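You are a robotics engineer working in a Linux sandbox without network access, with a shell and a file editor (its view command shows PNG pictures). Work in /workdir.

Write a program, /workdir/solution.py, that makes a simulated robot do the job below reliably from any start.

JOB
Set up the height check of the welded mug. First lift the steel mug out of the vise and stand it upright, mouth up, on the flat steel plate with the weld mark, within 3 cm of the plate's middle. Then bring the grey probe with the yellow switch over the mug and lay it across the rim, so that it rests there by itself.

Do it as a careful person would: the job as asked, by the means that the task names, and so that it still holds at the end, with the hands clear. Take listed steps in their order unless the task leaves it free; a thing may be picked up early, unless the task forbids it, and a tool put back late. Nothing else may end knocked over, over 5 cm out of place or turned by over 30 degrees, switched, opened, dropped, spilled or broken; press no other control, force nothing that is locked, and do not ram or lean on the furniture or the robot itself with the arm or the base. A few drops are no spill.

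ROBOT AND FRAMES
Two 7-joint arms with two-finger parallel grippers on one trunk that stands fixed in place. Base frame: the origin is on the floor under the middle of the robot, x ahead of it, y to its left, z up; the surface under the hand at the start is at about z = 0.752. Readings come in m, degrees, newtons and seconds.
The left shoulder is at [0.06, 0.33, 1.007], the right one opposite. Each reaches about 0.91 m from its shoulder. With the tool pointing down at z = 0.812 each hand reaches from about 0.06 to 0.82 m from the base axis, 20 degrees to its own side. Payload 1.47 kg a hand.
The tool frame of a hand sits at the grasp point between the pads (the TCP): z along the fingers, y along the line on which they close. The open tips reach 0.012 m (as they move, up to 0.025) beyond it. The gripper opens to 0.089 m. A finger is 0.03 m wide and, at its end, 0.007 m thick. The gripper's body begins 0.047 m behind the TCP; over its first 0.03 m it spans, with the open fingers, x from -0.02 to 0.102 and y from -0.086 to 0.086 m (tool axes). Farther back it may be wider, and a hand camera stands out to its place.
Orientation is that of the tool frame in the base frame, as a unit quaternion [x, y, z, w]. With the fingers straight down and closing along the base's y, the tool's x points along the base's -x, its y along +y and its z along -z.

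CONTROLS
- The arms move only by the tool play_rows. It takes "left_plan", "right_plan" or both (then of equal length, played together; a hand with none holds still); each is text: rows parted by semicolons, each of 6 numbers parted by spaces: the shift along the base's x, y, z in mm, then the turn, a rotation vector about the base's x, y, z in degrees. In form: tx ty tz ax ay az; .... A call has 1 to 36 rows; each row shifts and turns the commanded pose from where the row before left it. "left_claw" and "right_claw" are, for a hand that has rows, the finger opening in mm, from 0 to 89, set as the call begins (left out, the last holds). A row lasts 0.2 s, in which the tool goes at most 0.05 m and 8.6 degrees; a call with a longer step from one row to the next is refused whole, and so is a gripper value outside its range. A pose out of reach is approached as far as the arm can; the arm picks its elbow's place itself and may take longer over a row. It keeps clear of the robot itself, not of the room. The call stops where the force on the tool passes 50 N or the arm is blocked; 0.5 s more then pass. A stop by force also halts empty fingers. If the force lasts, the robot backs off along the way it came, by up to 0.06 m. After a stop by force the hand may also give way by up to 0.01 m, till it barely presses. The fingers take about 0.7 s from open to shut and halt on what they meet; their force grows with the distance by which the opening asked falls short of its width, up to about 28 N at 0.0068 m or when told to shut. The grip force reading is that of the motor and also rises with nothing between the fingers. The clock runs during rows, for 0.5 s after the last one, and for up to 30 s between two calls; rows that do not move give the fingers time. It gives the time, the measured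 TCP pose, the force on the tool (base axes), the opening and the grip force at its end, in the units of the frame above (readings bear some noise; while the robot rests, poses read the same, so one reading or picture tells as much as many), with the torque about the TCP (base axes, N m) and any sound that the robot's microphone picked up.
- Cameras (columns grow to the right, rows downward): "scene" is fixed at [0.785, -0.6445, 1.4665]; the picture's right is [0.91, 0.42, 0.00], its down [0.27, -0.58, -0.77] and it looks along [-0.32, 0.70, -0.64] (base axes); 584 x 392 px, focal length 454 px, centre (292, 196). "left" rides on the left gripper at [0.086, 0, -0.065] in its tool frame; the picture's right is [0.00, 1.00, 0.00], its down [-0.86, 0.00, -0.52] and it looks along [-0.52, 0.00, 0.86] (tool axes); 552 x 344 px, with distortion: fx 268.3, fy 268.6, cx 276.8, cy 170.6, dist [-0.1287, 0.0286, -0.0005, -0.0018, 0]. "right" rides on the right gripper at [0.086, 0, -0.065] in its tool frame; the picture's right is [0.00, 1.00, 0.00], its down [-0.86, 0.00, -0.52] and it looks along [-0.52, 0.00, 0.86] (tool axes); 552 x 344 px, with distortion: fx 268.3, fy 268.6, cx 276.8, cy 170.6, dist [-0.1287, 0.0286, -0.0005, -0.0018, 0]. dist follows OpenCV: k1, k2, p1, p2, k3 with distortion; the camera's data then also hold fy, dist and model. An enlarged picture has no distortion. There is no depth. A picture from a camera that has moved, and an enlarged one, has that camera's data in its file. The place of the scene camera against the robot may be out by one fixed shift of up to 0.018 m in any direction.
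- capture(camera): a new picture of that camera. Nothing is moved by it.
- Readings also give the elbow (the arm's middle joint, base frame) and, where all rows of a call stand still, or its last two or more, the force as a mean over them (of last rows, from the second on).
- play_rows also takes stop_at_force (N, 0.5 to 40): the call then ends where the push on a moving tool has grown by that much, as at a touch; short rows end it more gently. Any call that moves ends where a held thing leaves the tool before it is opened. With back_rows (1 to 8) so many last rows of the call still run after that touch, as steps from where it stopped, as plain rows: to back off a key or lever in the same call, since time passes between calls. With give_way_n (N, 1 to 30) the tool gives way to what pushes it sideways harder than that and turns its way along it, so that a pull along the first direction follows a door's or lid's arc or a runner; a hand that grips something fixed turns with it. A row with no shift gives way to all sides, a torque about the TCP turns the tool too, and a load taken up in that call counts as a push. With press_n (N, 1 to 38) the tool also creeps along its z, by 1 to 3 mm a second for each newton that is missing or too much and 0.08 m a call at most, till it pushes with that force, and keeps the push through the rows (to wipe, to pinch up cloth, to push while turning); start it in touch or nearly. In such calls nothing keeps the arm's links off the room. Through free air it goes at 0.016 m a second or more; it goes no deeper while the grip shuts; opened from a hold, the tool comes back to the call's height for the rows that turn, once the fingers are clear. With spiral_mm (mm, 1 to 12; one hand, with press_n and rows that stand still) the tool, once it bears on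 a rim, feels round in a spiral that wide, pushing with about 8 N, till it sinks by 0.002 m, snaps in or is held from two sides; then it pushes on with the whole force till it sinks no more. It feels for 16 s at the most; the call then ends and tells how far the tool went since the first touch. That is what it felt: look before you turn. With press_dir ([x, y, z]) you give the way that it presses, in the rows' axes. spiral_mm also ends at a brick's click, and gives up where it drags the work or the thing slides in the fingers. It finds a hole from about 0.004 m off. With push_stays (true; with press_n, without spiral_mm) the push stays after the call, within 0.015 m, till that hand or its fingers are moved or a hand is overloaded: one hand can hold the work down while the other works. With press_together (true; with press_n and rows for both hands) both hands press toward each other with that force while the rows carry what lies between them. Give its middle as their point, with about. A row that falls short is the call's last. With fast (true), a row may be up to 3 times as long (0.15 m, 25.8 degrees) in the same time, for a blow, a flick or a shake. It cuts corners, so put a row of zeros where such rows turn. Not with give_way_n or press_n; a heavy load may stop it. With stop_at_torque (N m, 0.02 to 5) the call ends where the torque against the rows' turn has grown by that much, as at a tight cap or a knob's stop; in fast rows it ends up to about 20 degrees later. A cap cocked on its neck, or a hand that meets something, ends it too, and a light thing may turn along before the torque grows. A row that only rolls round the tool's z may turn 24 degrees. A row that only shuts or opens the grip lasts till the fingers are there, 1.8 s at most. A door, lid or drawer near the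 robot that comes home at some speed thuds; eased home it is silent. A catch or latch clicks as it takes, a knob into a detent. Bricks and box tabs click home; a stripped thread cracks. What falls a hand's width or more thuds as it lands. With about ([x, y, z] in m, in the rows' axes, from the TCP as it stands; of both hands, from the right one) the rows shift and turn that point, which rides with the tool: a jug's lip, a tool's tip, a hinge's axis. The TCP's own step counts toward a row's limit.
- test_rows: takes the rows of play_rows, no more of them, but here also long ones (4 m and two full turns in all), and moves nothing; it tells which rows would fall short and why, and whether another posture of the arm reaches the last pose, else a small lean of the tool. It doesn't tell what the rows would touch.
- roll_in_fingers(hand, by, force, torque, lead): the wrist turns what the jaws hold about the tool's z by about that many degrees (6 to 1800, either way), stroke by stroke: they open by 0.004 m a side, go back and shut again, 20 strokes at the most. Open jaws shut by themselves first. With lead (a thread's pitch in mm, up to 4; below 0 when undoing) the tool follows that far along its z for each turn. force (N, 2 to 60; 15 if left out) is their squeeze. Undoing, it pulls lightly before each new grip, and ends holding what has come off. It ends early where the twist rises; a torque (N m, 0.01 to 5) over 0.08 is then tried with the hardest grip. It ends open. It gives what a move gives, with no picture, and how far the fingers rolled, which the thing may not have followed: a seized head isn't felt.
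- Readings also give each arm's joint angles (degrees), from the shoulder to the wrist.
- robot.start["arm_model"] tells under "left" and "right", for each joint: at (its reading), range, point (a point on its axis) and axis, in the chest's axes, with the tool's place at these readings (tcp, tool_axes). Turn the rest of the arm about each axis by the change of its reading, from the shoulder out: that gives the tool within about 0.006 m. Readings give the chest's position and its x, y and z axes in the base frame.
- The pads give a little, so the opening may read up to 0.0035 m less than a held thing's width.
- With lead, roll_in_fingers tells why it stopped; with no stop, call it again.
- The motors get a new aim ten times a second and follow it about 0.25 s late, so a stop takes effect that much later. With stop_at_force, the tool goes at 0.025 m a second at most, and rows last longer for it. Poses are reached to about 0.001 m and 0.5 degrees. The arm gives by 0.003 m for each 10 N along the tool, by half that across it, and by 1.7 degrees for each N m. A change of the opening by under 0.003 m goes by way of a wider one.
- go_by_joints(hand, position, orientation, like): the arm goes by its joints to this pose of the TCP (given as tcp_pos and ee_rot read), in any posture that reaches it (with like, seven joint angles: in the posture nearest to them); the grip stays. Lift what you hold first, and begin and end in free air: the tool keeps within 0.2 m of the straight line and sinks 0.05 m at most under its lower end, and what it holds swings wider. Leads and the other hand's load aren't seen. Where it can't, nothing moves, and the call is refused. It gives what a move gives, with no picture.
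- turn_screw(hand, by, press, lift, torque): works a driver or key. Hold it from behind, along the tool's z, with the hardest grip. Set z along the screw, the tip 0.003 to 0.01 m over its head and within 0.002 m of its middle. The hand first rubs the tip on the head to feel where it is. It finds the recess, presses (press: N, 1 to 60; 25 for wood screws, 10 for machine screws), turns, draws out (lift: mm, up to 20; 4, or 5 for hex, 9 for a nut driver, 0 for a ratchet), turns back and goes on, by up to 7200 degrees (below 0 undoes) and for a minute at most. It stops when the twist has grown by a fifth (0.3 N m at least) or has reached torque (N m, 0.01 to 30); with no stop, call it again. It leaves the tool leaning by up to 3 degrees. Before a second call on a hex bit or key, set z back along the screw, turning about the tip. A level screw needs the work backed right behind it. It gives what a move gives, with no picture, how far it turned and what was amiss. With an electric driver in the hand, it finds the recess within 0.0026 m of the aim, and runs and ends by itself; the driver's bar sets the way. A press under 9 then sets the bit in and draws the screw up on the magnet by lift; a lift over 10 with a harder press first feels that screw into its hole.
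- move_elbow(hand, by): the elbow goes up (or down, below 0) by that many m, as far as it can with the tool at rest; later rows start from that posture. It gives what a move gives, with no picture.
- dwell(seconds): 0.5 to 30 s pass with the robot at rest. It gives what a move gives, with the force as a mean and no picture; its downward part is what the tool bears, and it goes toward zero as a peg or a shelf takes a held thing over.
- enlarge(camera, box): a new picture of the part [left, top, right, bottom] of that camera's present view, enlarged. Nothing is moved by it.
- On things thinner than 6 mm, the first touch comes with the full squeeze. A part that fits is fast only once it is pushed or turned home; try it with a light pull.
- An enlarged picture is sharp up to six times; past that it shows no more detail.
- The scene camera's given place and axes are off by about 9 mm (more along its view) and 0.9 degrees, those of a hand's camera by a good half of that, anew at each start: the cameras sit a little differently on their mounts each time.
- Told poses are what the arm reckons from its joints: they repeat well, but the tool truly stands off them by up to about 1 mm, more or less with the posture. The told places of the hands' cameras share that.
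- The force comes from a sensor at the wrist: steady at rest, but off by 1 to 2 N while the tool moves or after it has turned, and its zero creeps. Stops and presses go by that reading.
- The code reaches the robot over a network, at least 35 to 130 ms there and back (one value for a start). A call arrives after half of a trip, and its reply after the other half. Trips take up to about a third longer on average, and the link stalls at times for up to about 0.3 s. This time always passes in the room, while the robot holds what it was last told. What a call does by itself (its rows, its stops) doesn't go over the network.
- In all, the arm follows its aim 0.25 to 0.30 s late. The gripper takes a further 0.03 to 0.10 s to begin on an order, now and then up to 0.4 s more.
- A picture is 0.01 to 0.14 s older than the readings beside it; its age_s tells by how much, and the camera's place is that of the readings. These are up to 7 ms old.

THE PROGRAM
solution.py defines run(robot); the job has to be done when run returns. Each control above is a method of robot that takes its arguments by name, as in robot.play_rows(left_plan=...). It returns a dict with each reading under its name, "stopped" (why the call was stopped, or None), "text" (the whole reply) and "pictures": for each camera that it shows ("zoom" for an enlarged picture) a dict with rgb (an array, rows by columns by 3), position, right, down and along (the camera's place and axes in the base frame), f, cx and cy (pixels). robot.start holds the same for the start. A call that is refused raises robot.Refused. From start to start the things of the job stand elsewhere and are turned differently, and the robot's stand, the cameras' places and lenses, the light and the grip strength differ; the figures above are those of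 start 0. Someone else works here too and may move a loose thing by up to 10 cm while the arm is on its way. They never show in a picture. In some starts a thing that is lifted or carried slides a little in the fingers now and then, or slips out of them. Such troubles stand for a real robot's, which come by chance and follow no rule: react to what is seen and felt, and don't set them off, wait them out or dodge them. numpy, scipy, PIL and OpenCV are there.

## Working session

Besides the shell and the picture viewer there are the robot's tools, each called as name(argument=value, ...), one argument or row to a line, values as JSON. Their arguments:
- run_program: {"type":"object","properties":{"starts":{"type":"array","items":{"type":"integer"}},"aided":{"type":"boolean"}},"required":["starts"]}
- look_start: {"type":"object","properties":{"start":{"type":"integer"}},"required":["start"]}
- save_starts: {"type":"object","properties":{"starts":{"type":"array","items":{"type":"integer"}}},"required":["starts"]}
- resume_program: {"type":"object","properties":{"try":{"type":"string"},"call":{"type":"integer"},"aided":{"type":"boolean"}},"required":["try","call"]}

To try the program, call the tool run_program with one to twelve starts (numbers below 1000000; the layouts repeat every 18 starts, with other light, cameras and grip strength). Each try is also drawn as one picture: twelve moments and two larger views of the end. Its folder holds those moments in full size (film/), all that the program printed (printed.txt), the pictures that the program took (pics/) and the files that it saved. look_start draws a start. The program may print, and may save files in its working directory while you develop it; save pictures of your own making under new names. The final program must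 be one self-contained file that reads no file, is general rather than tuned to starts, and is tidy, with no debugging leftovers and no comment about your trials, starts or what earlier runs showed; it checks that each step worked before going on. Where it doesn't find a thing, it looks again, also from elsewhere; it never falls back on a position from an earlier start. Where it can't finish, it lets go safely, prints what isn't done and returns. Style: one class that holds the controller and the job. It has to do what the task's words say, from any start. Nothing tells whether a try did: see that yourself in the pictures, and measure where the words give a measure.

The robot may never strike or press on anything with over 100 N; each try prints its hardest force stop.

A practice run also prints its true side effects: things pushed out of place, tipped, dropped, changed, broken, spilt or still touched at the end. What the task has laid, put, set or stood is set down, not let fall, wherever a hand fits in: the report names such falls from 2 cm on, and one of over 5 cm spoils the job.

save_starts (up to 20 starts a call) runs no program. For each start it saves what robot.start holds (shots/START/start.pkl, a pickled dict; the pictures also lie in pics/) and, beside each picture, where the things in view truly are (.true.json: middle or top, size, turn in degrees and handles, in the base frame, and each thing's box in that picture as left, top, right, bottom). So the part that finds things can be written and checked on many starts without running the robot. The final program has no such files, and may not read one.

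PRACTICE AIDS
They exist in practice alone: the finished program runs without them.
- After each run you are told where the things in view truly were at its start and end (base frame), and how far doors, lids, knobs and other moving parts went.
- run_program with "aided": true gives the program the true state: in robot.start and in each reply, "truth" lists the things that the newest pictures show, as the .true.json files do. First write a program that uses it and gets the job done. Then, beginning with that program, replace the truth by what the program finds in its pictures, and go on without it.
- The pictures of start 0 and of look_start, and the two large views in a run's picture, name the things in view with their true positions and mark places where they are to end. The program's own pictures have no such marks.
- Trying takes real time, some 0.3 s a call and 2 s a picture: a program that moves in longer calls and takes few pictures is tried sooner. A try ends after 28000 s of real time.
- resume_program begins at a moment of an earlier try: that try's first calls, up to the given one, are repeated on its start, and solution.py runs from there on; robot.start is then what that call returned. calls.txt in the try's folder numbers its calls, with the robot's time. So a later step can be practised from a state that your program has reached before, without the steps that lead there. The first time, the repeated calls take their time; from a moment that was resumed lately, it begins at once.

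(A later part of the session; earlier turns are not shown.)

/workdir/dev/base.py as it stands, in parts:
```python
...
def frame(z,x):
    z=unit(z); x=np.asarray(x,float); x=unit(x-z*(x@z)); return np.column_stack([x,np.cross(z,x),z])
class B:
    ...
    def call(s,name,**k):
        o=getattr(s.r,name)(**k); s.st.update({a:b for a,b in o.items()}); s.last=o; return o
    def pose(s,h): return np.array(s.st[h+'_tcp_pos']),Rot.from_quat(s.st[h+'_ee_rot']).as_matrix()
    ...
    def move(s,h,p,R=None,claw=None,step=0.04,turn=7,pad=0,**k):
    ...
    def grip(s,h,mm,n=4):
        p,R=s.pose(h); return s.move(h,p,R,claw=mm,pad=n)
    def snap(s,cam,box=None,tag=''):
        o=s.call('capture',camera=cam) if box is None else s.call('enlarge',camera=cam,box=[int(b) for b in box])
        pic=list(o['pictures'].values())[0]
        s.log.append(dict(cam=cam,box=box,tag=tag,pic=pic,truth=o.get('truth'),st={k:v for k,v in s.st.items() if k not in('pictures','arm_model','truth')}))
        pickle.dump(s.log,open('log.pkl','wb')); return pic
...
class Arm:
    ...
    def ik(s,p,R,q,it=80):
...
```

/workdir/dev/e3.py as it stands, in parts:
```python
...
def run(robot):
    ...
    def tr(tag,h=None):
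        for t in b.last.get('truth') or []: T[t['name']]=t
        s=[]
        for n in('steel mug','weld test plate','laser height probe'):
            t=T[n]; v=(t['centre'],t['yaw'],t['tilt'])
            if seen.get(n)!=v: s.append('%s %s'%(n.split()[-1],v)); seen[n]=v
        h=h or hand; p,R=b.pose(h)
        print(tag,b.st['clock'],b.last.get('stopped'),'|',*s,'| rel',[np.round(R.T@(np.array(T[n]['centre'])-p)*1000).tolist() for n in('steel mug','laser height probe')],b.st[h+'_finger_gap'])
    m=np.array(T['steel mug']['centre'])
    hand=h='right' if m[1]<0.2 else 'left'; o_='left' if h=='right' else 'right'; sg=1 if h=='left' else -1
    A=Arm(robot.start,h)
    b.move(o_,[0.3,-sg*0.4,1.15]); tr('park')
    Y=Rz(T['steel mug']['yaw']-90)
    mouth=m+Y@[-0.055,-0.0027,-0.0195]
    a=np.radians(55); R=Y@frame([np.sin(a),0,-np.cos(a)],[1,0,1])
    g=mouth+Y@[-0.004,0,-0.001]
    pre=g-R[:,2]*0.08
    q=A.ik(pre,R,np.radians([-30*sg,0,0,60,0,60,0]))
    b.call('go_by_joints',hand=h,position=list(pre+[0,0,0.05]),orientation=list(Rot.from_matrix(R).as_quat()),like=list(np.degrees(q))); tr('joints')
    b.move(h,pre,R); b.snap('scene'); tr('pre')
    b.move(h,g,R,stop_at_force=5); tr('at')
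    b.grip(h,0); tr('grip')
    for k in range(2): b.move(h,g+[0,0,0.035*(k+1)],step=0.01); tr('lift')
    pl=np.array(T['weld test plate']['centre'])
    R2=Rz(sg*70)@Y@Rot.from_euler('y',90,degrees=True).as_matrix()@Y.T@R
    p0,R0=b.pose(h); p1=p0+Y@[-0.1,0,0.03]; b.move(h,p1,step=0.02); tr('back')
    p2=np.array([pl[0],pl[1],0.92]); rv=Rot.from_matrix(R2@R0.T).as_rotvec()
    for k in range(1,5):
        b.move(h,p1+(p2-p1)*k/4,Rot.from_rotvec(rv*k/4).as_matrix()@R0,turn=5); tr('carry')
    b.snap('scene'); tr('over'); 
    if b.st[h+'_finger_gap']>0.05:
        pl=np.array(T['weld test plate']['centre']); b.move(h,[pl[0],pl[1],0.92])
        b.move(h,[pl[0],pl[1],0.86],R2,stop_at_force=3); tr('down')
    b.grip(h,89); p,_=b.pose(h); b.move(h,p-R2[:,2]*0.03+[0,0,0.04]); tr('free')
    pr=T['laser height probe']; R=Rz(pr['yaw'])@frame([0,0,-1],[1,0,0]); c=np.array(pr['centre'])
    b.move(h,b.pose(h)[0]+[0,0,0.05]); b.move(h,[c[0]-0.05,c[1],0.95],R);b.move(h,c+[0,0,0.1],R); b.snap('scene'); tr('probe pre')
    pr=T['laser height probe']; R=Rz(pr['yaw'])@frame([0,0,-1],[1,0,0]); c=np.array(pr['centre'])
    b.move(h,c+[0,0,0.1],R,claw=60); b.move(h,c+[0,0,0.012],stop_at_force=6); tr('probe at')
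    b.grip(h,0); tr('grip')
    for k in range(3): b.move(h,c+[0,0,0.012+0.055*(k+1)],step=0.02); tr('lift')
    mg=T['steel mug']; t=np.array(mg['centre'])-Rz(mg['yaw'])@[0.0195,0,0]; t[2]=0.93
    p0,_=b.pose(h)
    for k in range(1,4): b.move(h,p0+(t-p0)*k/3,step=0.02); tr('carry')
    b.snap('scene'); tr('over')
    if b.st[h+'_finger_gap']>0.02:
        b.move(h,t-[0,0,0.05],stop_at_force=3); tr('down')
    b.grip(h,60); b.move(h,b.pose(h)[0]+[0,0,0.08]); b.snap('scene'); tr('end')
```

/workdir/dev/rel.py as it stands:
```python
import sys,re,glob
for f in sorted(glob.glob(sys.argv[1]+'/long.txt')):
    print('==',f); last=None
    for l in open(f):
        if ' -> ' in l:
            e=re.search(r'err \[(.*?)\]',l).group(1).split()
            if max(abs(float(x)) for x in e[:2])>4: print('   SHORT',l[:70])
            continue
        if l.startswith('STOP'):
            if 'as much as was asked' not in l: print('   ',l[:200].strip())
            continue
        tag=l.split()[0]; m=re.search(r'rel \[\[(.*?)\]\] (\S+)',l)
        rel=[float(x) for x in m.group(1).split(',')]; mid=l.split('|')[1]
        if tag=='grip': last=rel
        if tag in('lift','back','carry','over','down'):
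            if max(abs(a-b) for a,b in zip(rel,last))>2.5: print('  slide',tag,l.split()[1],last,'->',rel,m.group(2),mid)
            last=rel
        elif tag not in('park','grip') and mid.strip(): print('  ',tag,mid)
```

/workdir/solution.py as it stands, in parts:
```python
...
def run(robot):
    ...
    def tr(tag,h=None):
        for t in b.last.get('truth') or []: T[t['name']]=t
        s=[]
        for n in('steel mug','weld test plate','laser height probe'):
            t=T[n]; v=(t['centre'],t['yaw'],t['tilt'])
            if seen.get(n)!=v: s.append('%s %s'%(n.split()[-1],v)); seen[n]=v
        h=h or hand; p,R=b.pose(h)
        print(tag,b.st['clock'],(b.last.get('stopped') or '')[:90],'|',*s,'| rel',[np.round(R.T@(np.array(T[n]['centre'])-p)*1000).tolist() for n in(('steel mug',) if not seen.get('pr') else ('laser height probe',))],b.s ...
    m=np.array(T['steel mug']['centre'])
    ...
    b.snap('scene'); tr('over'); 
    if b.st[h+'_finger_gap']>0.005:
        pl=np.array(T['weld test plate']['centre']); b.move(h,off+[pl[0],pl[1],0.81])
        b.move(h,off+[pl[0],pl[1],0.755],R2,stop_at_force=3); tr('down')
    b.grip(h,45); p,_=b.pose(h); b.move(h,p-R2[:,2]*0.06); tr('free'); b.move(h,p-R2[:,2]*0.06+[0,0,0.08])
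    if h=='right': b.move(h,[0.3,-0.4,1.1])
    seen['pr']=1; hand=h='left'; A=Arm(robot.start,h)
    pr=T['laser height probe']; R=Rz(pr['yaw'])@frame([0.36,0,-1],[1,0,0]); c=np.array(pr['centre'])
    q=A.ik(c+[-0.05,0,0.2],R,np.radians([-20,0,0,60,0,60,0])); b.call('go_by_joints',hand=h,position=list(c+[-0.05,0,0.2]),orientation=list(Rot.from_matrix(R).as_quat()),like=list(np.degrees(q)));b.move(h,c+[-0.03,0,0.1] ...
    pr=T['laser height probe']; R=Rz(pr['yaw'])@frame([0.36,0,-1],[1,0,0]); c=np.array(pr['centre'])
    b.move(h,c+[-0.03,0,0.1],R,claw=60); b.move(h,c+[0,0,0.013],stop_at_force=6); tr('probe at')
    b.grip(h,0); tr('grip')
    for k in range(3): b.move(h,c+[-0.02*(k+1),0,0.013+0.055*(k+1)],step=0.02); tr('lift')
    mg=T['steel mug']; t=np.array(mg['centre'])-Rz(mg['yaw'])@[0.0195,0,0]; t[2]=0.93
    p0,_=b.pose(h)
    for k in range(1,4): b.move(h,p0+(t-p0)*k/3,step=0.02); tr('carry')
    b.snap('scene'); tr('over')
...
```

```bash
cd /workdir; python3 dev/rel.py 'runs/006*'
```

```text
== runs/006_start21/long.txt
  slide carry 23.1 [-29.0, -1.0, 36.0] -> [-26.0, 0.0, 44.0] 0.014  mug ([0.61, -0.12, 0.892], -43.0, 58) 
  slide carry 24.9 [-26.0, 0.0, 44.0] -> [2.0, -0.0, 68.0] 0.014  mug ([0.592, -0.122, 0.843], -80.0, 79) 
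  slide carry 26.8 [2.0, -0.0, 68.0] -> [22.0, -3.0, 62.0] 0.0144  mug ([0.566, -0.119, 0.822], -98.0, 82) 
  slide down 28.6 [22.0, -3.0, 62.0] -> [24.0, -3.0, 59.0] 0.0144  mug ([0.565, -0.12, 0.822], -107.0, 86) 
   free  mug ([0.559, -0.117, 0.818], -150.0, 90) 
   end  mug ([0.459, -0.177, 0.78], -146.0, 90) probe ([0.635, -0.054, 0.767], -44.0, 0) 
== runs/006_start22/long.txt
  slide carry 23.4 [-29.0, -1.0, 36.0] -> [-27.0, -1.0, 40.0] 0.014  mug ([0.579, -0.053, 0.894], -41.0, 54) 
  slide carry 25.3 [-27.0, -1.0, 40.0] -> [-1.0, -0.0, 65.0] 0.014  mug ([0.549, -0.044, 0.846], -73.0, 76) 
   SHORT right -> [ 0.5125 -0.0544  0.878 ] err [ 5.1 -1.5  8.5] rot 1.7 F [6.1
  slide carry 27.1 [-1.0, -0.0, 65.0] -> [14.0, -1.0, 67.0] 0.014  mug ([0.508, -0.031, 0.824], -74.0, 74) 
  slide down 28.9 [14.0, -1.0, 67.0] -> [15.0, -2.0, 61.0] 0.014  mug ([0.507, -0.029, 0.826], -79.0, 77) 
   free  mug ([0.496, -0.021, 0.818], -150.0, 90) 
   end  mug ([0.214, -0.229, 0.028], 98.0, 90) probe ([0.519, 0.037, 0.779], -32.0, 0) 
== runs/006_start26/long.txt
  slide carry 23.5 [-29.0, -0.0, 38.0] -> [-15.0, 0.0, 58.0] 0.0141  mug ([0.569, -0.158, 0.881], -68.0, 79) 
  slide carry 25.3 [-15.0, 0.0, 58.0] -> [4.0, 1.0, 67.0] 0.0141  mug ([0.539, -0.176, 0.842], -90.0, 82) 
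   SHORT right -> [ 0.5115 -0.2064  0.878 ] err [ 4.6  1.9 10.9] rot 0.6 F [-0.
  slide carry 27.2 [4.0, 1.0, 67.0] -> [12.0, -10.0, 61.0] 0.0155  mug ([0.514, -0.177, 0.832], -100.0, 71) 
   SHORT right -> [ 0.5115 -0.2064  0.878 ] err [-4.3 -1.2 -9.9] rot 1.1 F [0.1
   SHORT right -> [ 0.5115 -0.2064  0.823 ] err [-4.5 -1.3 40.9] rot 0.7 F [-0.
  slide down 29.4 [12.0, -10.0, 61.0] -> [21.0, -31.0, 38.0] 0.0148  mug ([0.532, -0.189, 0.82], -164.0, 82) 
   free  mug ([0.526, -0.185, 0.814], -165.0, 90) 
    STOP stopped in row 3 (left hand): the held thing left the tool; the commanded pose is now the measured one
  slide lift 51.4 [-5.0, 0.0, 13.0] -> [-15.0, 6.0, 67.0] 0.0  probe ([0.684, 0.014, 0.767], 2.0, 0) 
  slide lift 52.6 [-15.0, 6.0, 67.0] -> [-14.0, 6.0, 125.0] 0.0  
  slide lift 54.0 [-14.0, 6.0, 125.0] -> [-15.0, 6.0, 184.0] 0.0  
  slide carry 55.4 [-15.0, 6.0, 184.0] -> [15.0, -60.0, 189.0] 0.0  
  slide carry 56.8 [15.0, -60.0, 189.0] -> [47.0, -128.0, 194.0] 0.0  
  slide carry 58.2 [47.0, -128.0, 194.0] -> [78.0, -193.0, 201.0] 0.0  
== runs/006_start28/long.txt
  slide carry 23.9 [-29.0, 0.0, 37.0] -> [-23.0, -0.0, 47.0] 0.014  mug ([0.582, -0.019, 0.89], -45.0, 63) 
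  slide carry 25.6 [-23.0, -0.0, 47.0] -> [1.0, 1.0, 66.0] 0.014  mug ([0.546, 0.009, 0.845], -77.0, 77) 
  slide carry 27.4 [1.0, 1.0, 66.0] -> [19.0, -2.0, 62.0] 0.0144  mug ([0.505, 0.04, 0.824], -83.0, 80) 
   SHORT right -> [0.5075 0.0196 0.878 ] err [-1.4  4.2  6.1] rot 1.0 F [-2.4, 
  slide down 29.4 [19.0, -1.0, 62.0] -> [20.0, -2.0, 56.0] 0.014  mug ([0.503, 0.038, 0.823], -105.0, 86) 
   free  mug ([0.497, 0.042, 0.818], -151.0, 90) 
   end  mug ([0.353, -0.119, 0.028], -107.0, 90) probe ([0.549, 0.122, 0.767], -48.0, 0) 
== runs/006_start29/long.txt
  slide carry 24.0 [-29.0, -1.0, 37.0] -> [-26.0, 0.0, 43.0] 0.0141  mug ([0.611, -0.047, 0.893], -41.0, 54) 
  slide carry 25.9 [-26.0, 0.0, 43.0] -> [2.0, 1.0, 66.0] 0.0141  mug ([0.597, -0.061, 0.845], -79.0, 78) 
  slide carry 27.8 [2.0, 1.0, 66.0] -> [19.0, -12.0, 61.0] 0.0153  mug ([0.578, -0.067, 0.822], -109.0, 76) 
  slide down 30.0 [19.0, -12.0, 61.0] -> [20.0, -14.0, 58.0] 0.0156  mug ([0.581, -0.069, 0.823], -124.0, 79) 
   free  mug ([0.679, -0.011, 0.788], 26.0, 90) 
   probe  mug ([0.695, -0.004, 0.78], 24.0, 90) 
   end  mug ([0.7, -0.002, 0.779], 23.0, 90) probe ([0.675, -0.094, 0.773], -39.0, 94) 
== runs/006_start30/long.txt
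  slide carry 22.9 [-28.0, -0.0, 38.0] -> [-19.0, 1.0, 53.0] 0.0139  mug ([0.595, -0.164, 0.885], -52.0, 70) 
  slide carry 24.7 [-19.0, 1.0, 53.0] -> [-7.0, 0.0, 62.0] 0.0139  mug ([0.554, -0.202, 0.851], -63.0, 65) 
  slide carry 26.5 [-7.0, 0.0, 62.0] -> [-9.0, -3.0, 61.0] 0.0145  mug ([0.511, -0.23, 0.839], -67.0, 39) 
  slide down 29.9 [-9.0, -3.0, 61.0] -> [-30.0, 0.0, 36.0] 0.0139  mug ([0.499, -0.226, 0.819], -61.0, 0) 
== runs/006_start31/long.txt
  slide carry 22.7 [-29.0, -0.0, 36.0] -> [-21.0, 1.0, 49.0] 0.0139  mug ([0.589, -0.159, 0.888], -48.0, 66) 
  slide carry 24.4 [-21.0, 1.0, 49.0] -> [3.0, 0.0, 65.0] 0.0139  mug ([0.555, -0.226, 0.845], -81.0, 79) 
   SHORT right -> [ 0.5175 -0.3084  0.878 ] err [ 5.3 -1.9  7.2] rot 1.3 F [3.6
  slide carry 26.2 [3.0, 0.0, 65.0] -> [12.0, -3.0, 65.0] 0.0145  mug ([0.514, -0.284, 0.825], -75.0, 68) 
  slide down 28.0 [12.0, -3.0, 65.0] -> [15.0, -3.0, 61.0] 0.0139  mug ([0.511, -0.287, 0.822], -76.0, 74) 
   free  mug ([0.5, -0.274, 0.818], -151.0, 90) 
   end  mug ([-0.543, -0.758, 0.028], 142.0, 90) probe ([0.539, -0.236, 0.779], -19.0, 0) 
== runs/006_start32/long.txt
  slide carry 23.0 [-28.0, 0.0, 38.0] -> [-14.0, 1.0, 57.0] 0.014  mug ([0.592, -0.075, 0.881], -66.0, 79) 
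  slide carry 24.8 [-14.0, 1.0, 57.0] -> [-2.0, 1.0, 65.0] 0.014  mug ([0.567, -0.141, 0.846], -70.0, 73) 
   SHORT right -> [ 0.5565 -0.2334  0.878 ] err [ 5.7 -2.9  7.6] rot 1.2 F [1.6
  slide carry 26.6 [-2.0, 1.0, 65.0] -> [-7.0, -10.0, 62.0] 0.0153  mug ([0.553, -0.195, 0.839], -80.0, 44) 
  slide down 28.6 [-7.0, -10.0, 62.0] -> [-17.0, 1.0, 58.0] 0.014  mug ([0.534, -0.192, 0.838], -63.0, 33) 
   free  mug ([0.551, -0.225, 0.819], -67.0, 0) 
```

```bash
cd /workdir
python3 - <<'E'
s=open('dev/e3.py').read()
s=s.replace("np.radians(55)","np.radians(57)").replace("[-0.004,0,-0.001]","[-0.006,0,-0.001]")
s=s.replace("""    b.grip(h,0); tr('grip')
    for k in range(2): b.move(h,g+[0,0,0.035*(k+1)],step=0.01); tr('lift')
""","""    b.grip(h,0); b.move(h,g+Y@[-0.022,0,0],step=0.005); b.grip(h,89); tr('pulled')
    b.move(h,g,R,stop_at_force=5); b.snap(h); tr('at')
    b.grip(h,0); tr('grip')
    def lost():
        if b.st[h+'_finger_gap']<0.02 or 'left the tool' in (b.last.get('stopped') or ''):
            b.call('dwell',seconds=2); b.snap('scene'); b.snap(h); tr('LOST'); return True
    for k in range(2):
        b.move(h,g+[0,0,0.032*(k+1)],step=0.01); tr('lift')
        if lost(): return
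""")
s=s.replace("b.move(h,p1,step=0.02); tr('back')","b.move(h,p1,step=0.02); tr('back')\n    if lost(): return").replace("[-0.1,0,0.03]","[-0.1,0,0.01]")
s=s.replace("turn=5); tr('carry')","turn=5); tr('carry')\n        if lost(): return").replace("0.86],R2","0.84],R2").replace(",0.92]",",0.905]")
s=s.replace("b.move(h,p-R2[:,2]*0.03+[0,0,0.04]); tr('free')","""b.move(h,p-R2[:,2]*0.03+[0,0,0.04]); tr('free'); b.move(h,b.pose(h)[0]+[0,0,0.05])
    if h=='right': b.move(h,[0.3,-0.4,1.1])
    seen['pr']=1; hand=h='left'; A=Arm(robot.start,h)""")
s=s.replace("frame([0,0,-1],[1,0,0])","frame([0.4,0,-1],[1,0,0])")
s=s.replace("b.move(h,b.pose(h)[0]+[0,0,0.05]); b.move(h,[c[0]-0.05,c[1],0.95],R);","""q=A.ik(c+[-0.05,0,0.2],R,np.radians([-20,0,0,60,0,60,0])); b.call('go_by_joints',hand=h,position=list(c+[-0.05,0,0.2]),orientation=list(Rot.from_matrix(R).as_quat()),like=list(np.degrees(q)));""")
s=s.replace("c+[0,0,0.1],R","c+[-0.03,0,0.1],R").replace("0.012]","0.013]")
s=s.replace("for k in range(3): b.move(h,c+[0,0,0.012+0.055*(k+1)],step=0.02); tr('lift')","for k in range(3):\n        b.move(h,c+[-0.02*(k+1),0,0.013+0.05*(k+1)],step=0.02); tr('lift')\n        if lost(): return")
s=s.replace("for k in range(1,4): b.move(h,p0+(t-p0)*k/3,step=0.02); tr('carry')","for k in range(1,4):\n        b.move(h,p0+(t-p0)*k/3,step=0.02); tr('carry')\n        if lost(): return")
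s=s.replace("for n in('steel mug','laser height probe')]","for n in(('steel mug',) if not seen.get('pr') else ('laser height probe',))]").replace("b.last.get('stopped') ,","").replace("b.st['clock'],b.last.get('stopped')","b.st['clock'],(b.last.get('stopped') or '')[:90]")
open('dev/e5.py','w').write(s)
E
cat dev/base.py dev/e5.py > solution.py
```

```text
(no output)
```

run_program(
  starts=[21,26,33,34,35,36,37,38,39,40,41,42],
  aided=true,
)

```text
start 21: the program ran to its end; ended at 71 s after 42 calls; force stops 0; side effects: none; picture: runs/007_start21/film.png
truly, at the start (base frame, m): steel mug middle [0.786, -0.139, 0.856], turned 90.0 degrees; weld test plate middle [0.537, -0.081, 0.758], turned 131.0 degrees; laser height probe middle [0.746, 0.02, 0.767], turned 0.0 degrees
truly, at the end (base frame, m): steel mug middle [0.544, -0.094, 0.819], turned -62.0 degrees; weld test plate middle [0.537, -0.081, 0.758], turned 131.0 degrees; laser height probe middle [0.536, -0.077, 0.889], turned 0.0 degrees; probe switch middle [0.481, -0.077, 0.911], turned to 0.0 degrees (shut 0.0, open 60.0); vise jaw middle [0.795, -0.205, 0.822], slid to 0.0 (shut -0.07, open 0.036); machine vise middle [0.795, -0.199, 0.798], turned -90.0 degrees; pendant enabling button middle [0.755, 0.195, 0.796], slid to -0.0 (shut 0.0, open 0.003); pendant stop button middle [0.81, 0.171, 0.836], slid to 0.0 (shut 0.0, open 0.006); clear spatter guard middle [0.722, -0.369, 0.787], turned -96.0 degrees; vise screw middle [0.795, -0.383, 0.821], turned to 0.0 degrees (shut 0.0, open 360.0); RUN key middle [0.738, 0.284, 0.812], slid to -0.0 (shut 0.0, open 0.002)
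truly, parts that move: vise jaw slides from -70 (shut) to 36 (open) mm: 0 at the start, 0 to 0 on the way, 0 at the end; probe switch turns from 0 (shut) to 60 (open) degrees: 0 at the start, 0 to 0 on the way, 0 at the end; vise screw turns from 0 (shut) to 360 (open) degrees: 0 at the start, 0 to 0 on the way, 0 at the end; pendant stop button slides from 0 (shut) to 6 (open) mm: 0 at the start, 0 to 0 on the way, 0 at the end; pendant enabling button slides from 0 (shut) to 3 (open) mm: -0 at the start, -0 to -0 on the way, -0 at the end; RUN key slides from 0 (shut) to 2 (open) mm: -0 at the start, -0 to -0 on the way, -0 at the end; pendant mode switch turns from 0 (shut) to 60 (open) degrees: 0 at the start, 0 to 0 on the way, 0 at the end; SPEED key slides from 0 (shut) to 2 (open) mm: -0 at the start, -0 to -0 on the way, -0 at the end

start 26: the program ran to its end; ended at 71 s after 42 calls; force stops 0; side effects: none; picture: runs/007_start26/film.png
truly, at the start (base frame, m): steel mug middle [0.736, -0.139, 0.856], turned 90.0 degrees; weld test plate middle [0.481, -0.149, 0.758], turned 161.0 degrees; laser height probe middle [0.696, 0.02, 0.767], turned 0.0 degrees; probe switch middle [0.64, 0.02, 0.789], turned to 0.0 degrees (shut 0.0, open 60.0); pendant enabling button middle [0.705, 0.195, 0.796], slid to -0.0 (shut 0.0, open 0.003); HOLD key middle [0.671, 0.306, 0.812], slid to -0.0 (shut 0.0, open 0.002); GAS key middle [0.653, 0.329, 0.812], slid to -0.0 (shut 0.0, open 0.002); RUN key middle [0.688, 0.284, 0.812], slid to -0.0 (shut 0.0, open 0.002); CLEAR key middle [0.636, 0.351, 0.812], slid to -0.0 (shut 0.0, open 0.002); pendant stop button middle [0.76, 0.171, 0.836], slid to 0.0 (shut 0.0, open 0.006); REC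 key middle [0.694, 0.324, 0.812], slid to -0.0 (shut 0.0, open 0.002); DEL key middle [0.676, 0.347, 0.812], slid to -0.0 (shut 0.0, open 0.002); SPEED key middle [0.711, 0.302, 0.812], slid to -0.0 (shut 0.0, open 0.002); HOME key middle [0.659, 0.369, 0.812], slid to -0.0 (shut 0.0, open 0.002); X plus key middle [0.717, 0.342, 0.812], slid to -0.0 (shut 0.0, open 0.002); Y plus key middle [0.699, 0.364, 0.812], slid to -0.0 (shut 0.0, open 0.002)
truly, at the end (base frame, m): steel mug middle [0.49, -0.166, 0.819], turned -63.0 degrees; weld test plate middle [0.481, -0.149, 0.758], turned 161.0 degrees; laser height probe middle [0.48, -0.149, 0.889], turned 0.0 degrees; probe switch middle [0.424, -0.149, 0.911], turned to 0.0 degrees (shut 0.0, open 60.0); vise jaw middle [0.745, -0.205, 0.822], slid to 0.0 (shut -0.07, open 0.036); machine vise middle [0.745, -0.199, 0.798], turned -90.0 degrees; clear spatter guard middle [0.672, -0.369, 0.787], turned -96.0 degrees; vise screw middle [0.745, -0.383, 0.821], turned to 0.0 degrees (shut 0.0, open 360.0); pendant stop button middle [0.76, 0.171, 0.836], slid to 0.0 (shut 0.0, open 0.006)
truly, parts that move: probe switch turns from 0 (shut) to 60 (open) degrees: 0 at the start, 0 to 0 on the way, 0 at the end; pendant enabling button slides from 0 (shut) to 3 (open) mm: -0 at the start, -0 to -0 on the way, -0 at the end; HOLD key slides from 0 (shut) to 2 (open) mm: -0 at the start, -0 to -0 on the way, -0 at the end; GAS key slides from 0 (shut) to 2 (open) mm: -0 at the start, -0 to -0 on the way, -0 at the end; RUN key slides from 0 (shut) to 2 (open) mm: -0 at the start, -0 to -0 on the way, -0 at the end; CLEAR key slides from 0 (shut) to 2 (open) mm: -0 at the start, -0 to -0 on the way, -0 at the end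; pendant stop button slides from 0 (shut) to 6 (open) mm: 0 at the start, 0 to 0 on the way, 0 at the end; REC key slides from 0 (shut) to 2 (open) mm: -0 at the start, -0 to -0 on the way, -0 at the end

start 33: the program ran to its end; ended at 72 s after 42 calls; force stops 0; side effects: none; picture: runs/007_start33/film.png
truly, at the start (base frame, m): steel mug middle [0.786, -0.039, 0.856], turned 90.0 degrees; weld test plate middle [0.471, -0.096, 0.758], turned -147.0 degrees; laser height probe middle [0.746, 0.12, 0.767], turned 0.0 degrees; probe switch middle [0.69, 0.12, 0.789], turned to 0.0 degrees (shut 0.0, open 60.0); pendant enabling button middle [0.755, 0.295, 0.796], slid to -0.0 (shut 0.0, open 0.003); GAS key middle [0.703, 0.429, 0.812], slid to -0.0 (shut 0.0, open 0.002); HOLD key middle [0.721, 0.406, 0.812], slid to -0.0 (shut 0.0, open 0.002); CLEAR key middle [0.686, 0.451, 0.812], slid to -0.0 (shut 0.0, open 0.002)
truly, at the end (base frame, m): steel mug middle [0.48, -0.115, 0.819], turned -62.0 degrees; weld test plate middle [0.471, -0.096, 0.758], turned -147.0 degrees; laser height probe middle [0.471, -0.098, 0.889], turned 0.0 degrees; probe switch middle [0.415, -0.098, 0.911], turned to 0.0 degrees (shut 0.0, open 60.0); clear spatter guard middle [0.722, -0.269, 0.787], turned -96.0 degrees; vise jaw middle [0.795, -0.105, 0.822], slid to 0.0 (shut -0.07, open 0.036); machine vise middle [0.795, -0.099, 0.798], turned -90.0 degrees; vise screw middle [0.795, -0.283, 0.821], turned to 0.0 degrees (shut 0.0, open 360.0)
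truly, parts that move: probe switch turns from 0 (shut) to 60 (open) degrees: 0 at the start, 0 to 0 on the way, 0 at the end; pendant enabling button slides from 0 (shut) to 3 (open) mm: -0 at the start, -0 to -0 on the way, -0 at the end; GAS key slides from 0 (shut) to 2 (open) mm: -0 at the start, -0 to -0 on the way, -0 at the end; HOLD key slides from 0 (shut) to 2 (open) mm: -0 at the start, -0 to -0 on the way, -0 at the end; CLEAR key slides from 0 (shut) to 2 (open) mm: -0 at the start, -0 to -0 on the way, -0 at the end; vise jaw slides from -70 (shut) to 36 (open) mm: 0 at the start, 0 to 0 on the way, 0 at the end; vise screw turns from 0 (shut) to 360 (open) degrees: 0 at the start, 0 to 0 on the way, 0 at the end; pendant stop button slides from 0 (shut) to 6 (open) mm: 0 at the start, 0 to 0 on the way, 0 at the end

start 34: the program ran to its end; ended at 73 s after 42 calls; force stops 0; side effects: none; picture: runs/007_start34/film.png
truly, at the start (base frame, m): steel mug middle [0.786, -0.039, 0.856], turned 90.0 degrees; weld test plate middle [0.598, -0.136, 0.758], turned -109.0 degrees; laser height probe middle [0.746, 0.12, 0.767], turned 0.0 degrees; clear spatter guard middle [0.722, -0.269, 0.787], turned -96.0 degrees
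truly, at the end (base frame, m): steel mug middle [0.605, -0.147, 0.819], turned -62.0 degrees; weld test plate middle [0.598, -0.136, 0.758], turned -109.0 degrees; laser height probe middle [0.599, -0.13, 0.889], turned 0.0 degrees; probe switch middle [0.543, -0.13, 0.911], turned to 0.0 degrees (shut 0.0, open 60.0); vise jaw middle [0.795, -0.105, 0.822], slid to 0.0 (shut -0.07, open 0.036); clear spatter guard middle [0.722, -0.269, 0.787], turned -96.0 degrees; machine vise middle [0.795, -0.099, 0.798], turned -90.0 degrees; vise screw middle [0.795, -0.283, 0.821], turned to 0.0 degrees (shut 0.0, open 360.0)
truly, parts that move: vise jaw slides from -70 (shut) to 36 (open) mm: 0 at the start, 0 to 0 on the way, 0 at the end; probe switch turns from 0 (shut) to 60 (open) degrees: 0 at the start, 0 to 0 on the way, 0 at the end; vise screw turns from 0 (shut) to 360 (open) degrees: 0 at the start, 0 to 0 on the way, 0 at the end; pendant stop button slides from 0 (shut) to 6 (open) mm: 0 at the start, 0 to 0 on the way, 0 at the end; pendant enabling button slides from 0 (shut) to 3 (open) mm: -0 at the start, -0 to -0 on the way, -0 at the end; RUN key slides from 0 (shut) to 2 (open) mm: -0 at the start, -0 to -0 on the way, -0 at the end; pendant mode switch turns from 0 (shut) to 60 (open) degrees: 0 at the start, 0 to 0 on the way, 0 at the end; SPEED key slides from 0 (shut) to 2 (open) mm: -0 at the start, -0 to -0 on the way, -0 at the end

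start 35: the program ran to its end; ended at 75 s after 42 calls; force stops 0; side effects: none; picture: runs/007_start35/film.png
truly, at the start (base frame, m): steel mug middle [0.786, -0.089, 0.856], turned 90.0 degrees; weld test plate middle [0.524, -0.222, 0.758], turned -168.0 degrees; laser height probe middle [0.746, 0.07, 0.767], turned 0.0 degrees; clear spatter guard middle [0.722, -0.319, 0.787], turned -96.0 degrees
truly, at the end (base frame, m): steel mug middle [0.533, -0.24, 0.819], turned -63.0 degrees; weld test plate middle [0.524, -0.222, 0.758], turned -168.0 degrees; laser height probe middle [0.523, -0.223, 0.889], turned 0.0 degrees; probe switch middle [0.468, -0.223, 0.911], turned to 0.0 degrees (shut 0.0, open 60.0); clear spatter guard middle [0.722, -0.319, 0.787], turned -96.0 degrees; vise jaw middle [0.795, -0.155, 0.822], slid to 0.0 (shut -0.07, open 0.036); vise screw middle [0.795, -0.333, 0.821], turned to 0.0 degrees (shut 0.0, open 360.0); machine vise middle [0.795, -0.149, 0.798], turned -90.0 degrees
truly, parts that move: vise jaw slides from -70 (shut) to 36 (open) mm: 0 at the start, 0 to 0 on the way, 0 at the end; probe switch turns from 0 (shut) to 60 (open) degrees: 0 at the start, 0 to 0 on the way, 0 at the end; vise screw turns from 0 (shut) to 360 (open) degrees: 0 at the start, 0 to 0 on the way, 0 at the end; pendant stop button slides from 0 (shut) to 6 (open) mm: 0 at the start, 0 to 0 on the way, 0 at the end; pendant enabling button slides from 0 (shut) to 3 (open) mm: -0 at the start, -0 to -0 on the way, -0 at the end; RUN key slides from 0 (shut) to 2 (open) mm: -0 at the start, -0 to -0 on the way, -0 at the end; pendant mode switch turns from 0 (shut) to 60 (open) degrees: 0 at the start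, 0 to 0 on the way, 0 at the end; SPEED key slides from 0 (shut) to 2 (open) mm: -0 at the start, -0 to -0 on the way, -0 at the end

start 36: the program ran to its end; ended at 64 s after 36 calls; force stops 0; side effects: none; picture: runs/007_start36/film.png
truly, at the start (base frame, m): steel mug middle [0.786, -0.089, 0.856], turned 90.0 degrees; weld test plate middle [0.474, -0.21, 0.758], turned 41.0 degrees; laser height probe middle [0.745, 0.07, 0.767], turned 0.0 degrees; probe switch middle [0.69, 0.07, 0.789], turned to 0.0 degrees (shut 0.0, open 60.0)
truly, at the end (base frame, m): steel mug middle [0.482, -0.223, 0.819], turned -63.0 degrees; weld test plate middle [0.474, -0.21, 0.758], turned 41.0 degrees; laser height probe middle [0.772, 0.177, 0.772], turned -5.0 degrees; probe switch middle [0.715, 0.16, 0.772], turned to 0.2 degrees (shut 0.0, open 60.0); pendant stop button middle [0.81, 0.221, 0.836], slid to 0.0 (shut 0.0, open 0.006); pendant enabling button middle [0.755, 0.245, 0.796], slid to -0.0 (shut 0.0, open 0.003); vise jaw middle [0.795, -0.155, 0.822], slid to 0.0 (shut -0.07, open 0.036); machine vise middle [0.795, -0.149, 0.798], turned -90.0 degrees; RUN key middle [0.738, 0.334, 0.812], slid to -0.0 (shut 0.0, open 0.002); HOLD key middle [0.721, 0.356, 0.812], slid to -0.0 (shut 0.0, open 0.002); SPEED key middle [0.761, 0.352, 0.812], slid to -0.0 (shut 0.0, open 0.002); teach pendant middle [0.756, 0.389, 0.785], turned -142.0 degrees; REC key middle [0.744, 0.374, 0.812], slid to -0.0 (shut 0.0, open 0.002); GAS key middle [0.703, 0.379, 0.812], slid to -0.0 (shut 0.0, open 0.002); RESET key middle [0.784, 0.37, 0.812], slid to -0.0 (shut 0.0, open 0.002); DEL key middle [0.726, 0.397, 0.812], slid to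 -0.0 (shut 0.0, open 0.002)
truly, parts that move: probe switch turns from 0 (shut) to 60 (open) degrees: 0 at the start, 0 to 0.2 on the way, 0.2 at the end; vise jaw slides from -70 (shut) to 36 (open) mm: 0 at the start, 0 to 0 on the way, 0 at the end; vise screw turns from 0 (shut) to 360 (open) degrees: 0 at the start, 0 to 0 on the way, 0 at the end; pendant stop button slides from 0 (shut) to 6 (open) mm: 0 at the start, 0 to 0 on the way, 0 at the end; pendant enabling button slides from 0 (shut) to 3 (open) mm: -0 at the start, -0 to -0 on the way, -0 at the end; RUN key slides from 0 (shut) to 2 (open) mm: -0 at the start, -0 to -0 on the way, -0 at the end; pendant mode switch turns from 0 (shut) to 60 (open) degrees: 0 at the start, 0 to 0 on the way, 0 at the end; SPEED key slides from 0 (shut) to 2 (open) mm: -0 at the start, -0 to -0 on the way, -0 at the end

start 37: the program ran to its end; ended at 73 s after 42 calls; force stops 0; side effects: none; picture: runs/007_start37/film.png
truly, at the start (base frame, m): steel mug middle [0.786, -0.089, 0.856], turned 90.0 degrees; weld test plate middle [0.514, -0.061, 0.758], turned -65.0 degrees; laser height probe middle [0.746, 0.07, 0.767], turned 0.0 degrees
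truly, at the end (base frame, m): steel mug middle [0.523, -0.079, 0.819], turned -62.0 degrees; weld test plate middle [0.514, -0.061, 0.758], turned -65.0 degrees; laser height probe middle [0.514, -0.062, 0.889], turned 0.0 degrees; probe switch middle [0.459, -0.062, 0.911], turned to 0.0 degrees (shut 0.0, open 60.0); vise jaw middle [0.795, -0.155, 0.822], slid to 0.0 (shut -0.07, open 0.036); machine vise middle [0.795, -0.149, 0.798], turned -90.0 degrees; clear spatter guard middle [0.722, -0.319, 0.787], turned -96.0 degrees; vise screw middle [0.795, -0.333, 0.821], turned to 0.0 degrees (shut 0.0, open 360.0); pendant enabling button middle [0.755, 0.245, 0.796], slid to -0.0 (shut 0.0, open 0.003); pendant stop button middle [0.81, 0.221, 0.836], slid to 0.0 (shut 0.0, open 0.006)
truly, parts that move: vise jaw slides from -70 (shut) to 36 (open) mm: 0 at the start, 0 to 0 on the way, 0 at the end; probe switch turns from 0 (shut) to 60 (open) degrees: 0 at the start, 0 to 0 on the way, 0 at the end; vise screw turns from 0 (shut) to 360 (open) degrees: 0 at the start, 0 to 0 on the way, 0 at the end; pendant stop button slides from 0 (shut) to 6 (open) mm: 0 at the start, 0 to 0 on the way, 0 at the end; pendant enabling button slides from 0 (shut) to 3 (open) mm: -0 at the start, -0 to -0 on the way, -0 at the end; RUN key slides from 0 (shut) to 2 (open) mm: -0 at the start, -0 to -0 on the way, -0 at the end; pendant mode switch turns from 0 (shut) to 60 (open) degrees: 0 at the start, 0 to 0 on the way, 0 at the end; SPEED key slides from 0 (shut) to 2 (open) mm: -0 at the start, -0 to -0 on the way, -0 at the end

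start 38: the program ran to its end; ended at 74 s after 42 calls; force stops 0; side effects: none; picture: runs/007_start38/film.png
truly, at the start (base frame, m): steel mug middle [0.786, -0.089, 0.856], turned 90.0 degrees; weld test plate middle [0.516, 0.005, 0.758], turned 57.0 degrees; laser height probe middle [0.746, 0.07, 0.767], turned 0.0 degrees; probe switch middle [0.69, 0.07, 0.789], turned to 0.0 degrees (shut 0.0, open 60.0); CLEAR key middle [0.686, 0.401, 0.812], slid to -0.0 (shut 0.0, open 0.002); GAS key middle [0.703, 0.379, 0.812], slid to -0.0 (shut 0.0, open 0.002); clear spatter guard middle [0.722, -0.319, 0.787], turned -96.0 degrees; HOLD key middle [0.721, 0.356, 0.812], slid to -0.0 (shut 0.0, open 0.002); RUN key middle [0.738, 0.334, 0.812], slid to -0.0 (shut 0.0, open 0.002); vise jaw middle [0.795, -0.155, 0.822], slid to 0.0 (shut -0.07, open 0.036); pendant enabling button middle [0.755, 0.245, 0.796], slid to -0.0 (shut 0.0, open 0.003); HOME key middle [0.709, 0.419, 0.812], slid to -0.0 (shut 0.0, open 0.002); DEL key middle [0.726, 0.397, 0.812], slid to -0.0 (shut 0.0, open 0.002)
truly, at the end (base frame, m): steel mug middle [0.519, -0.002, 0.819], turned -63.0 degrees; weld test plate middle [0.516, 0.005, 0.758], turned 57.0 degrees; laser height probe middle [0.51, 0.015, 0.889], turned 0.0 degrees; probe switch middle [0.455, 0.015, 0.911], turned to 0.0 degrees (shut 0.0, open 60.0); vise jaw middle [0.795, -0.155, 0.822], slid to 0.0 (shut -0.07, open 0.036); machine vise middle [0.795, -0.149, 0.798], turned -90.0 degrees; pendant enabling button middle [0.755, 0.245, 0.796], slid to -0.0 (shut 0.0, open 0.003); pendant stop button middle [0.81, 0.221, 0.836], slid to 0.0 (shut 0.0, open 0.006); RUN key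 middle [0.738, 0.334, 0.812], slid to -0.0 (shut 0.0, open 0.002); HOLD key middle [0.721, 0.356, 0.812], slid to -0.0 (shut 0.0, open 0.002); clear spatter guard middle [0.722, -0.319, 0.787], turned -96.0 degrees; GAS key middle [0.703, 0.379, 0.812], slid to -0.0 (shut 0.0, open 0.002)
truly, parts that move: probe switch turns from 0 (shut) to 60 (open) degrees: 0 at the start, 0 to 0 on the way, 0 at the end; CLEAR key slides from 0 (shut) to 2 (open) mm: -0 at the start, -0 to -0 on the way, -0 at the end; GAS key slides from 0 (shut) to 2 (open) mm: -0 at the start, -0 to -0 on the way, -0 at the end; HOLD key slides from 0 (shut) to 2 (open) mm: -0 at the start, -0 to -0 on the way, -0 at the end; RUN key slides from 0 (shut) to 2 (open) mm: -0 at the start, -0 to -0 on the way, -0 at the end; vise jaw slides from -70 (shut) to 36 (open) mm: 0 at the start, 0 to 0 on the way, 0 at the end; pendant enabling button slides from 0 (shut) to 3 (open) mm: -0 at the start, -0 to -0 on the way, -0 at the end; HOME key slides from 0 (shut) to 2 (open) mm: -0 at the start, -0 to -0 on the way, -0 at the end

start 39: the program ran to its end; ended at 72 s after 42 calls; force stops 0; side effects: none; picture: runs/007_start39/film.png
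truly, at the start (base frame, m): steel mug middle [0.786, -0.139, 0.856], turned 90.0 degrees; weld test plate middle [0.537, -0.081, 0.758], turned 131.0 degrees; laser height probe middle [0.745, 0.02, 0.767], turned 0.0 degrees
truly, at the end (base frame, m): steel mug middle [0.547, -0.1, 0.819], turned -62.0 degrees; weld test plate middle [0.537, -0.081, 0.758], turned 131.0 degrees; laser height probe middle [0.539, -0.082, 0.889], turned 0.0 degrees; probe switch middle [0.484, -0.082, 0.911], turned to 0.0 degrees (shut 0.0, open 60.0); vise jaw middle [0.795, -0.205, 0.822], slid to 0.0 (shut -0.07, open 0.036); machine vise middle [0.795, -0.199, 0.798], turned -90.0 degrees; clear spatter guard middle [0.722, -0.369, 0.787], turned -96.0 degrees; pendant enabling button middle [0.755, 0.195, 0.796], slid to -0.0 (shut 0.0, open 0.003); pendant stop button middle [0.81, 0.171, 0.836], slid to 0.0 (shut 0.0, open 0.006); vise screw middle [0.795, -0.383, 0.821], turned to 0.0 degrees (shut 0.0, open 360.0)
truly, parts that move: vise jaw slides from -70 (shut) to 36 (open) mm: 0 at the start, 0 to 0 on the way, 0 at the end; probe switch turns from 0 (shut) to 60 (open) degrees: 0 at the start, 0 to 0 on the way, 0 at the end; vise screw turns from 0 (shut) to 360 (open) degrees: 0 at the start, 0 to 0 on the way, 0 at the end; pendant stop button slides from 0 (shut) to 6 (open) mm: 0 at the start, 0 to 0 on the way, 0 at the end; pendant enabling button slides from 0 (shut) to 3 (open) mm: -0 at the start, -0 to -0 on the way, -0 at the end; RUN key slides from 0 (shut) to 2 (open) mm: -0 at the start, -0 to -0 on the way, -0 at the end; pendant mode switch turns from 0 (shut) to 60 (open) degrees: 0 at the start, 0 to 0 on the way, 0 at the end; SPEED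 key slides from 0 (shut) to 2 (open) mm: -0 at the start, -0 to -0 on the way, -0 at the end

start 40: the program ran to its end; ended at 77 s after 42 calls; force stops 0; side effects: none; picture: runs/007_start40/film.png
truly, at the start (base frame, m): steel mug middle [0.786, -0.089, 0.856], turned 90.0 degrees; weld test plate middle [0.482, 0.003, 0.758], turned 13.0 degrees; laser height probe middle [0.745, 0.07, 0.767], turned 0.0 degrees
truly, at the end (base frame, m): steel mug middle [0.492, -0.015, 0.819], turned -62.0 degrees; weld test plate middle [0.482, 0.003, 0.758], turned 13.0 degrees; laser height probe middle [0.484, 0.002, 0.889], turned 0.0 degrees; probe switch middle [0.428, 0.002, 0.911], turned to 0.0 degrees (shut 0.0, open 60.0); vise jaw middle [0.795, -0.155, 0.822], slid to 0.0 (shut -0.07, open 0.036); machine vise middle [0.795, -0.149, 0.798], turned -90.0 degrees; pendant enabling button middle [0.755, 0.245, 0.796], slid to -0.0 (shut 0.0, open 0.003); pendant stop button middle [0.81, 0.221, 0.836], slid to 0.0 (shut 0.0, open 0.006); clear spatter guard middle [0.722, -0.319, 0.787], turned -96.0 degrees
truly, parts that move: vise jaw slides from -70 (shut) to 36 (open) mm: 0 at the start, 0 to 0 on the way, 0 at the end; probe switch turns from 0 (shut) to 60 (open) degrees: 0 at the start, 0 to 0 on the way, 0 at the end; vise screw turns from 0 (shut) to 360 (open) degrees: 0 at the start, 0 to 0 on the way, 0 at the end; pendant stop button slides from 0 (shut) to 6 (open) mm: 0 at the start, 0 to 0 on the way, 0 at the end; pendant enabling button slides from 0 (shut) to 3 (open) mm: -0 at the start, -0 to -0 on the way, -0 at the end; RUN key slides from 0 (shut) to 2 (open) mm: -0 at the start, -0 to -0 on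 the way, -0 at the end; pendant mode switch turns from 0 (shut) to 60 (open) degrees: 0 at the start, 0 to 0 on the way, 0 at the end; SPEED key slides from 0 (shut) to 2 (open) mm: -0 at the start, -0 to -0 on the way, -0 at the end

start 41: the program ran to its end; ended at 65 s after 41 calls; force stops 0; side effects: none; picture: runs/007_start41/film.png
truly, at the start (base frame, m): steel mug middle [0.654, 0.529, 0.856], turned 135.0 degrees; weld test plate middle [0.479, 0.247, 0.758], turned -45.0 degrees; laser height probe middle [0.513, 0.612, 0.767], turned 45.0 degrees; probe switch middle [0.474, 0.573, 0.789], turned to 0.0 degrees (shut 0.0, open 60.0); pendant stop button middle [0.452, 0.765, 0.836], slid to 0.0 (shut 0.0, open 0.006)
truly, at the end (base frame, m): steel mug middle [0.467, 0.265, 0.819], turned 123.0 degrees; weld test plate middle [0.479, 0.247, 0.758], turned -45.0 degrees; laser height probe middle [0.478, 0.249, 0.889], turned 45.0 degrees; probe switch middle [0.439, 0.209, 0.911], turned to 0.0 degrees (shut 0.0, open 60.0); clear spatter guard middle [0.771, 0.321, 0.787], turned -51.0 degrees; vise jaw middle [0.707, 0.488, 0.822], slid to 0.0 (shut -0.07, open 0.036); machine vise middle [0.703, 0.492, 0.798], turned -45.0 degrees; vise screw middle [0.833, 0.363, 0.821], turned to 0.0 degrees (shut 0.0, open 360.0)
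truly, parts that move: probe switch turns from 0 (shut) to 60 (open) degrees: 0 at the start, 0 to 0 on the way, 0 at the end; pendant stop button slides from 0 (shut) to 6 (open) mm: 0 at the start, 0 to 0 on the way, 0 at the end; vise jaw slides from -70 (shut) to 36 (open) mm: 0 at the start, 0 to 0 on the way, 0 at the end; vise screw turns from 0 (shut) to 360 (open) degrees: 0 at the start, 0 to 0 on the way, 0 at the end; pendant enabling button slides from 0 (shut) to 3 (open) mm: -0 at the start, -0 to -0 on the way, -0 at the end; RUN key slides from 0 (shut) to 2 (open) mm: -0 at the start, -0 to -0 on the way, -0 at the end; pendant mode switch turns from 0 (shut) to 60 (open) degrees: 0 at the start, 0 to 0 on the way, 0 at the end; SPEED key slides from 0 (shut) to 2 (open) mm: -0 at the start, -0 to -0 on the way, -0 at the end

start 42: the program ran to its end; ended at 73 s after 42 calls; force stops 0; side effects: none; picture: runs/007_start42/film.png
truly, at the start (base frame, m): steel mug middle [0.786, -0.139, 0.856], turned 90.0 degrees; weld test plate middle [0.47, -0.276, 0.758], turned -103.0 degrees; laser height probe middle [0.746, 0.02, 0.767], turned 0.0 degrees
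truly, at the end (base frame, m): steel mug middle [0.472, -0.279, 0.819], turned -62.0 degrees; weld test plate middle [0.47, -0.276, 0.758], turned -103.0 degrees; laser height probe middle [0.463, -0.262, 0.889], turned 0.0 degrees; probe switch middle [0.407, -0.262, 0.911], turned to 0.0 degrees (shut 0.0, open 60.0); clear spatter guard middle [0.722, -0.369, 0.787], turned -96.0 degrees; vise jaw middle [0.795, -0.205, 0.822], slid to 0.0 (shut -0.07, open 0.036); vise screw middle [0.795, -0.383, 0.821], turned to 0.0 degrees (shut 0.0, open 360.0); machine vise middle [0.795, -0.199, 0.798], turned -90.0 degrees
truly, parts that move: vise jaw slides from -70 (shut) to 36 (open) mm: 0 at the start, 0 to 0 on the way, 0 at the end; probe switch turns from 0 (shut) to 60 (open) degrees: 0 at the start, 0 to 0 on the way, 0 at the end; vise screw turns from 0 (shut) to 360 (open) degrees: 0 at the start, 0 to 0 on the way, 0 at the end; pendant stop button slides from 0 (shut) to 6 (open) mm: 0 at the start, 0 to 0 on the way, 0 at the end; pendant enabling button slides from 0 (shut) to 3 (open) mm: -0 at the start, -0 to -0 on the way, -0 at the end; RUN key slides from 0 (shut) to 2 (open) mm: -0 at the start, -0 to -0 on the way, -0 at the end; pendant mode switch turns from 0 (shut) to 60 (open) degrees: 0 at the start, 0 to 0 on the way, 0 at the end; SPEED key slides from 0 (shut) to 2 (open) mm: -0 at the start, -0 to -0 on the way, -0 at the end
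```

```bash
cd /workdir; python3 dev/rel.py 'runs/007*' | grep -v -E "^   (pulled|free|end)" | cut -c1-190; grep -h ^pulled runs/007*/long.txt | cut -c1-80 | head -4
```

```text
== runs/007_start21/long.txt
  slide carry 29.5 [40.0, -2.0, 23.0] -> [39.0, -2.0, 26.0] 0.0692  mug ([0.621, -0.13, 0.89], -38.0, 42) 
== runs/007_start26/long.txt
== runs/007_start33/long.txt
== runs/007_start34/long.txt
== runs/007_start35/long.txt
== runs/007_start36/long.txt
  slide carry 34.4 [39.0, -3.0, 22.0] -> [41.0, -3.0, 28.0] 0.0691  mug ([0.483, -0.227, 0.859], -62.0, 5) 
  slide down 37.6 [41.0, -3.0, 28.0] -> [45.0, -2.0, 31.0] 0.0691  mug ([0.483, -0.228, 0.82], -62.0, 4) 
    STOP stopped in row 3 (left hand): the held thing left the tool; the commanded pose is now the measured one
  slide lift 61.1 [-4.0, 1.0, 12.0] -> [22.0, -108.0, 124.0] 0.0  probe ([0.772, 0.177, 0.772], -5.0, 90) 
== runs/007_start37/long.txt
== runs/007_start38/long.txt
  slide carry 30.7 [38.0, -2.0, 24.0] -> [38.0, -3.0, 27.0] 0.0693  mug ([0.61, -0.062, 0.891], -37.0, 39) 
== runs/007_start39/long.txt
== runs/007_start40/long.txt
   SHORT right -> [ 0.725  -0.0917  0.8355] err [ 1.  -5.3 -1. ] rot 1.0 F [-0.
   SHORT right -> [ 0.726  -0.097   0.8345] err [-2.9  8.3  2.2] rot 0.9 F [-2.
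   SHORT right -> [ 0.725  -0.0917  0.8995] err [ 2.  -4.1  0.9] rot 1.1 F [0.1
== runs/007_start41/long.txt
== runs/007_start42/long.txt
  slide carry 32.5 [39.0, -2.0, 23.0] -> [38.0, -2.0, 26.0] 0.0693  mug ([0.535, -0.263, 0.873], -49.0, 19) 
  slide carry 34.3 [38.0, -2.0, 26.0] -> [39.0, -2.0, 31.0] 0.0693  mug ([0.478, -0.29, 0.857], -63.0, 9) 
pulled 17.4  | mug ([0.765, -0.139, 0.856], 93.0, 90) | rel [[51.0, -2.0, 41.0]]
pulled 17.2  | mug ([0.715, -0.139, 0.856], 90.0, 90) | rel [[51.0, -3.0, 40.0]]
pulled 18.3  | mug ([0.765, -0.039, 0.856], 91.0, 90) | rel [[52.0, -3.0, 41.0]]
pulled 18.2  | mug ([0.765, -0.039, 0.856], 90.0, 90) | rel [[51.0, -2.0, 41.0]]
```

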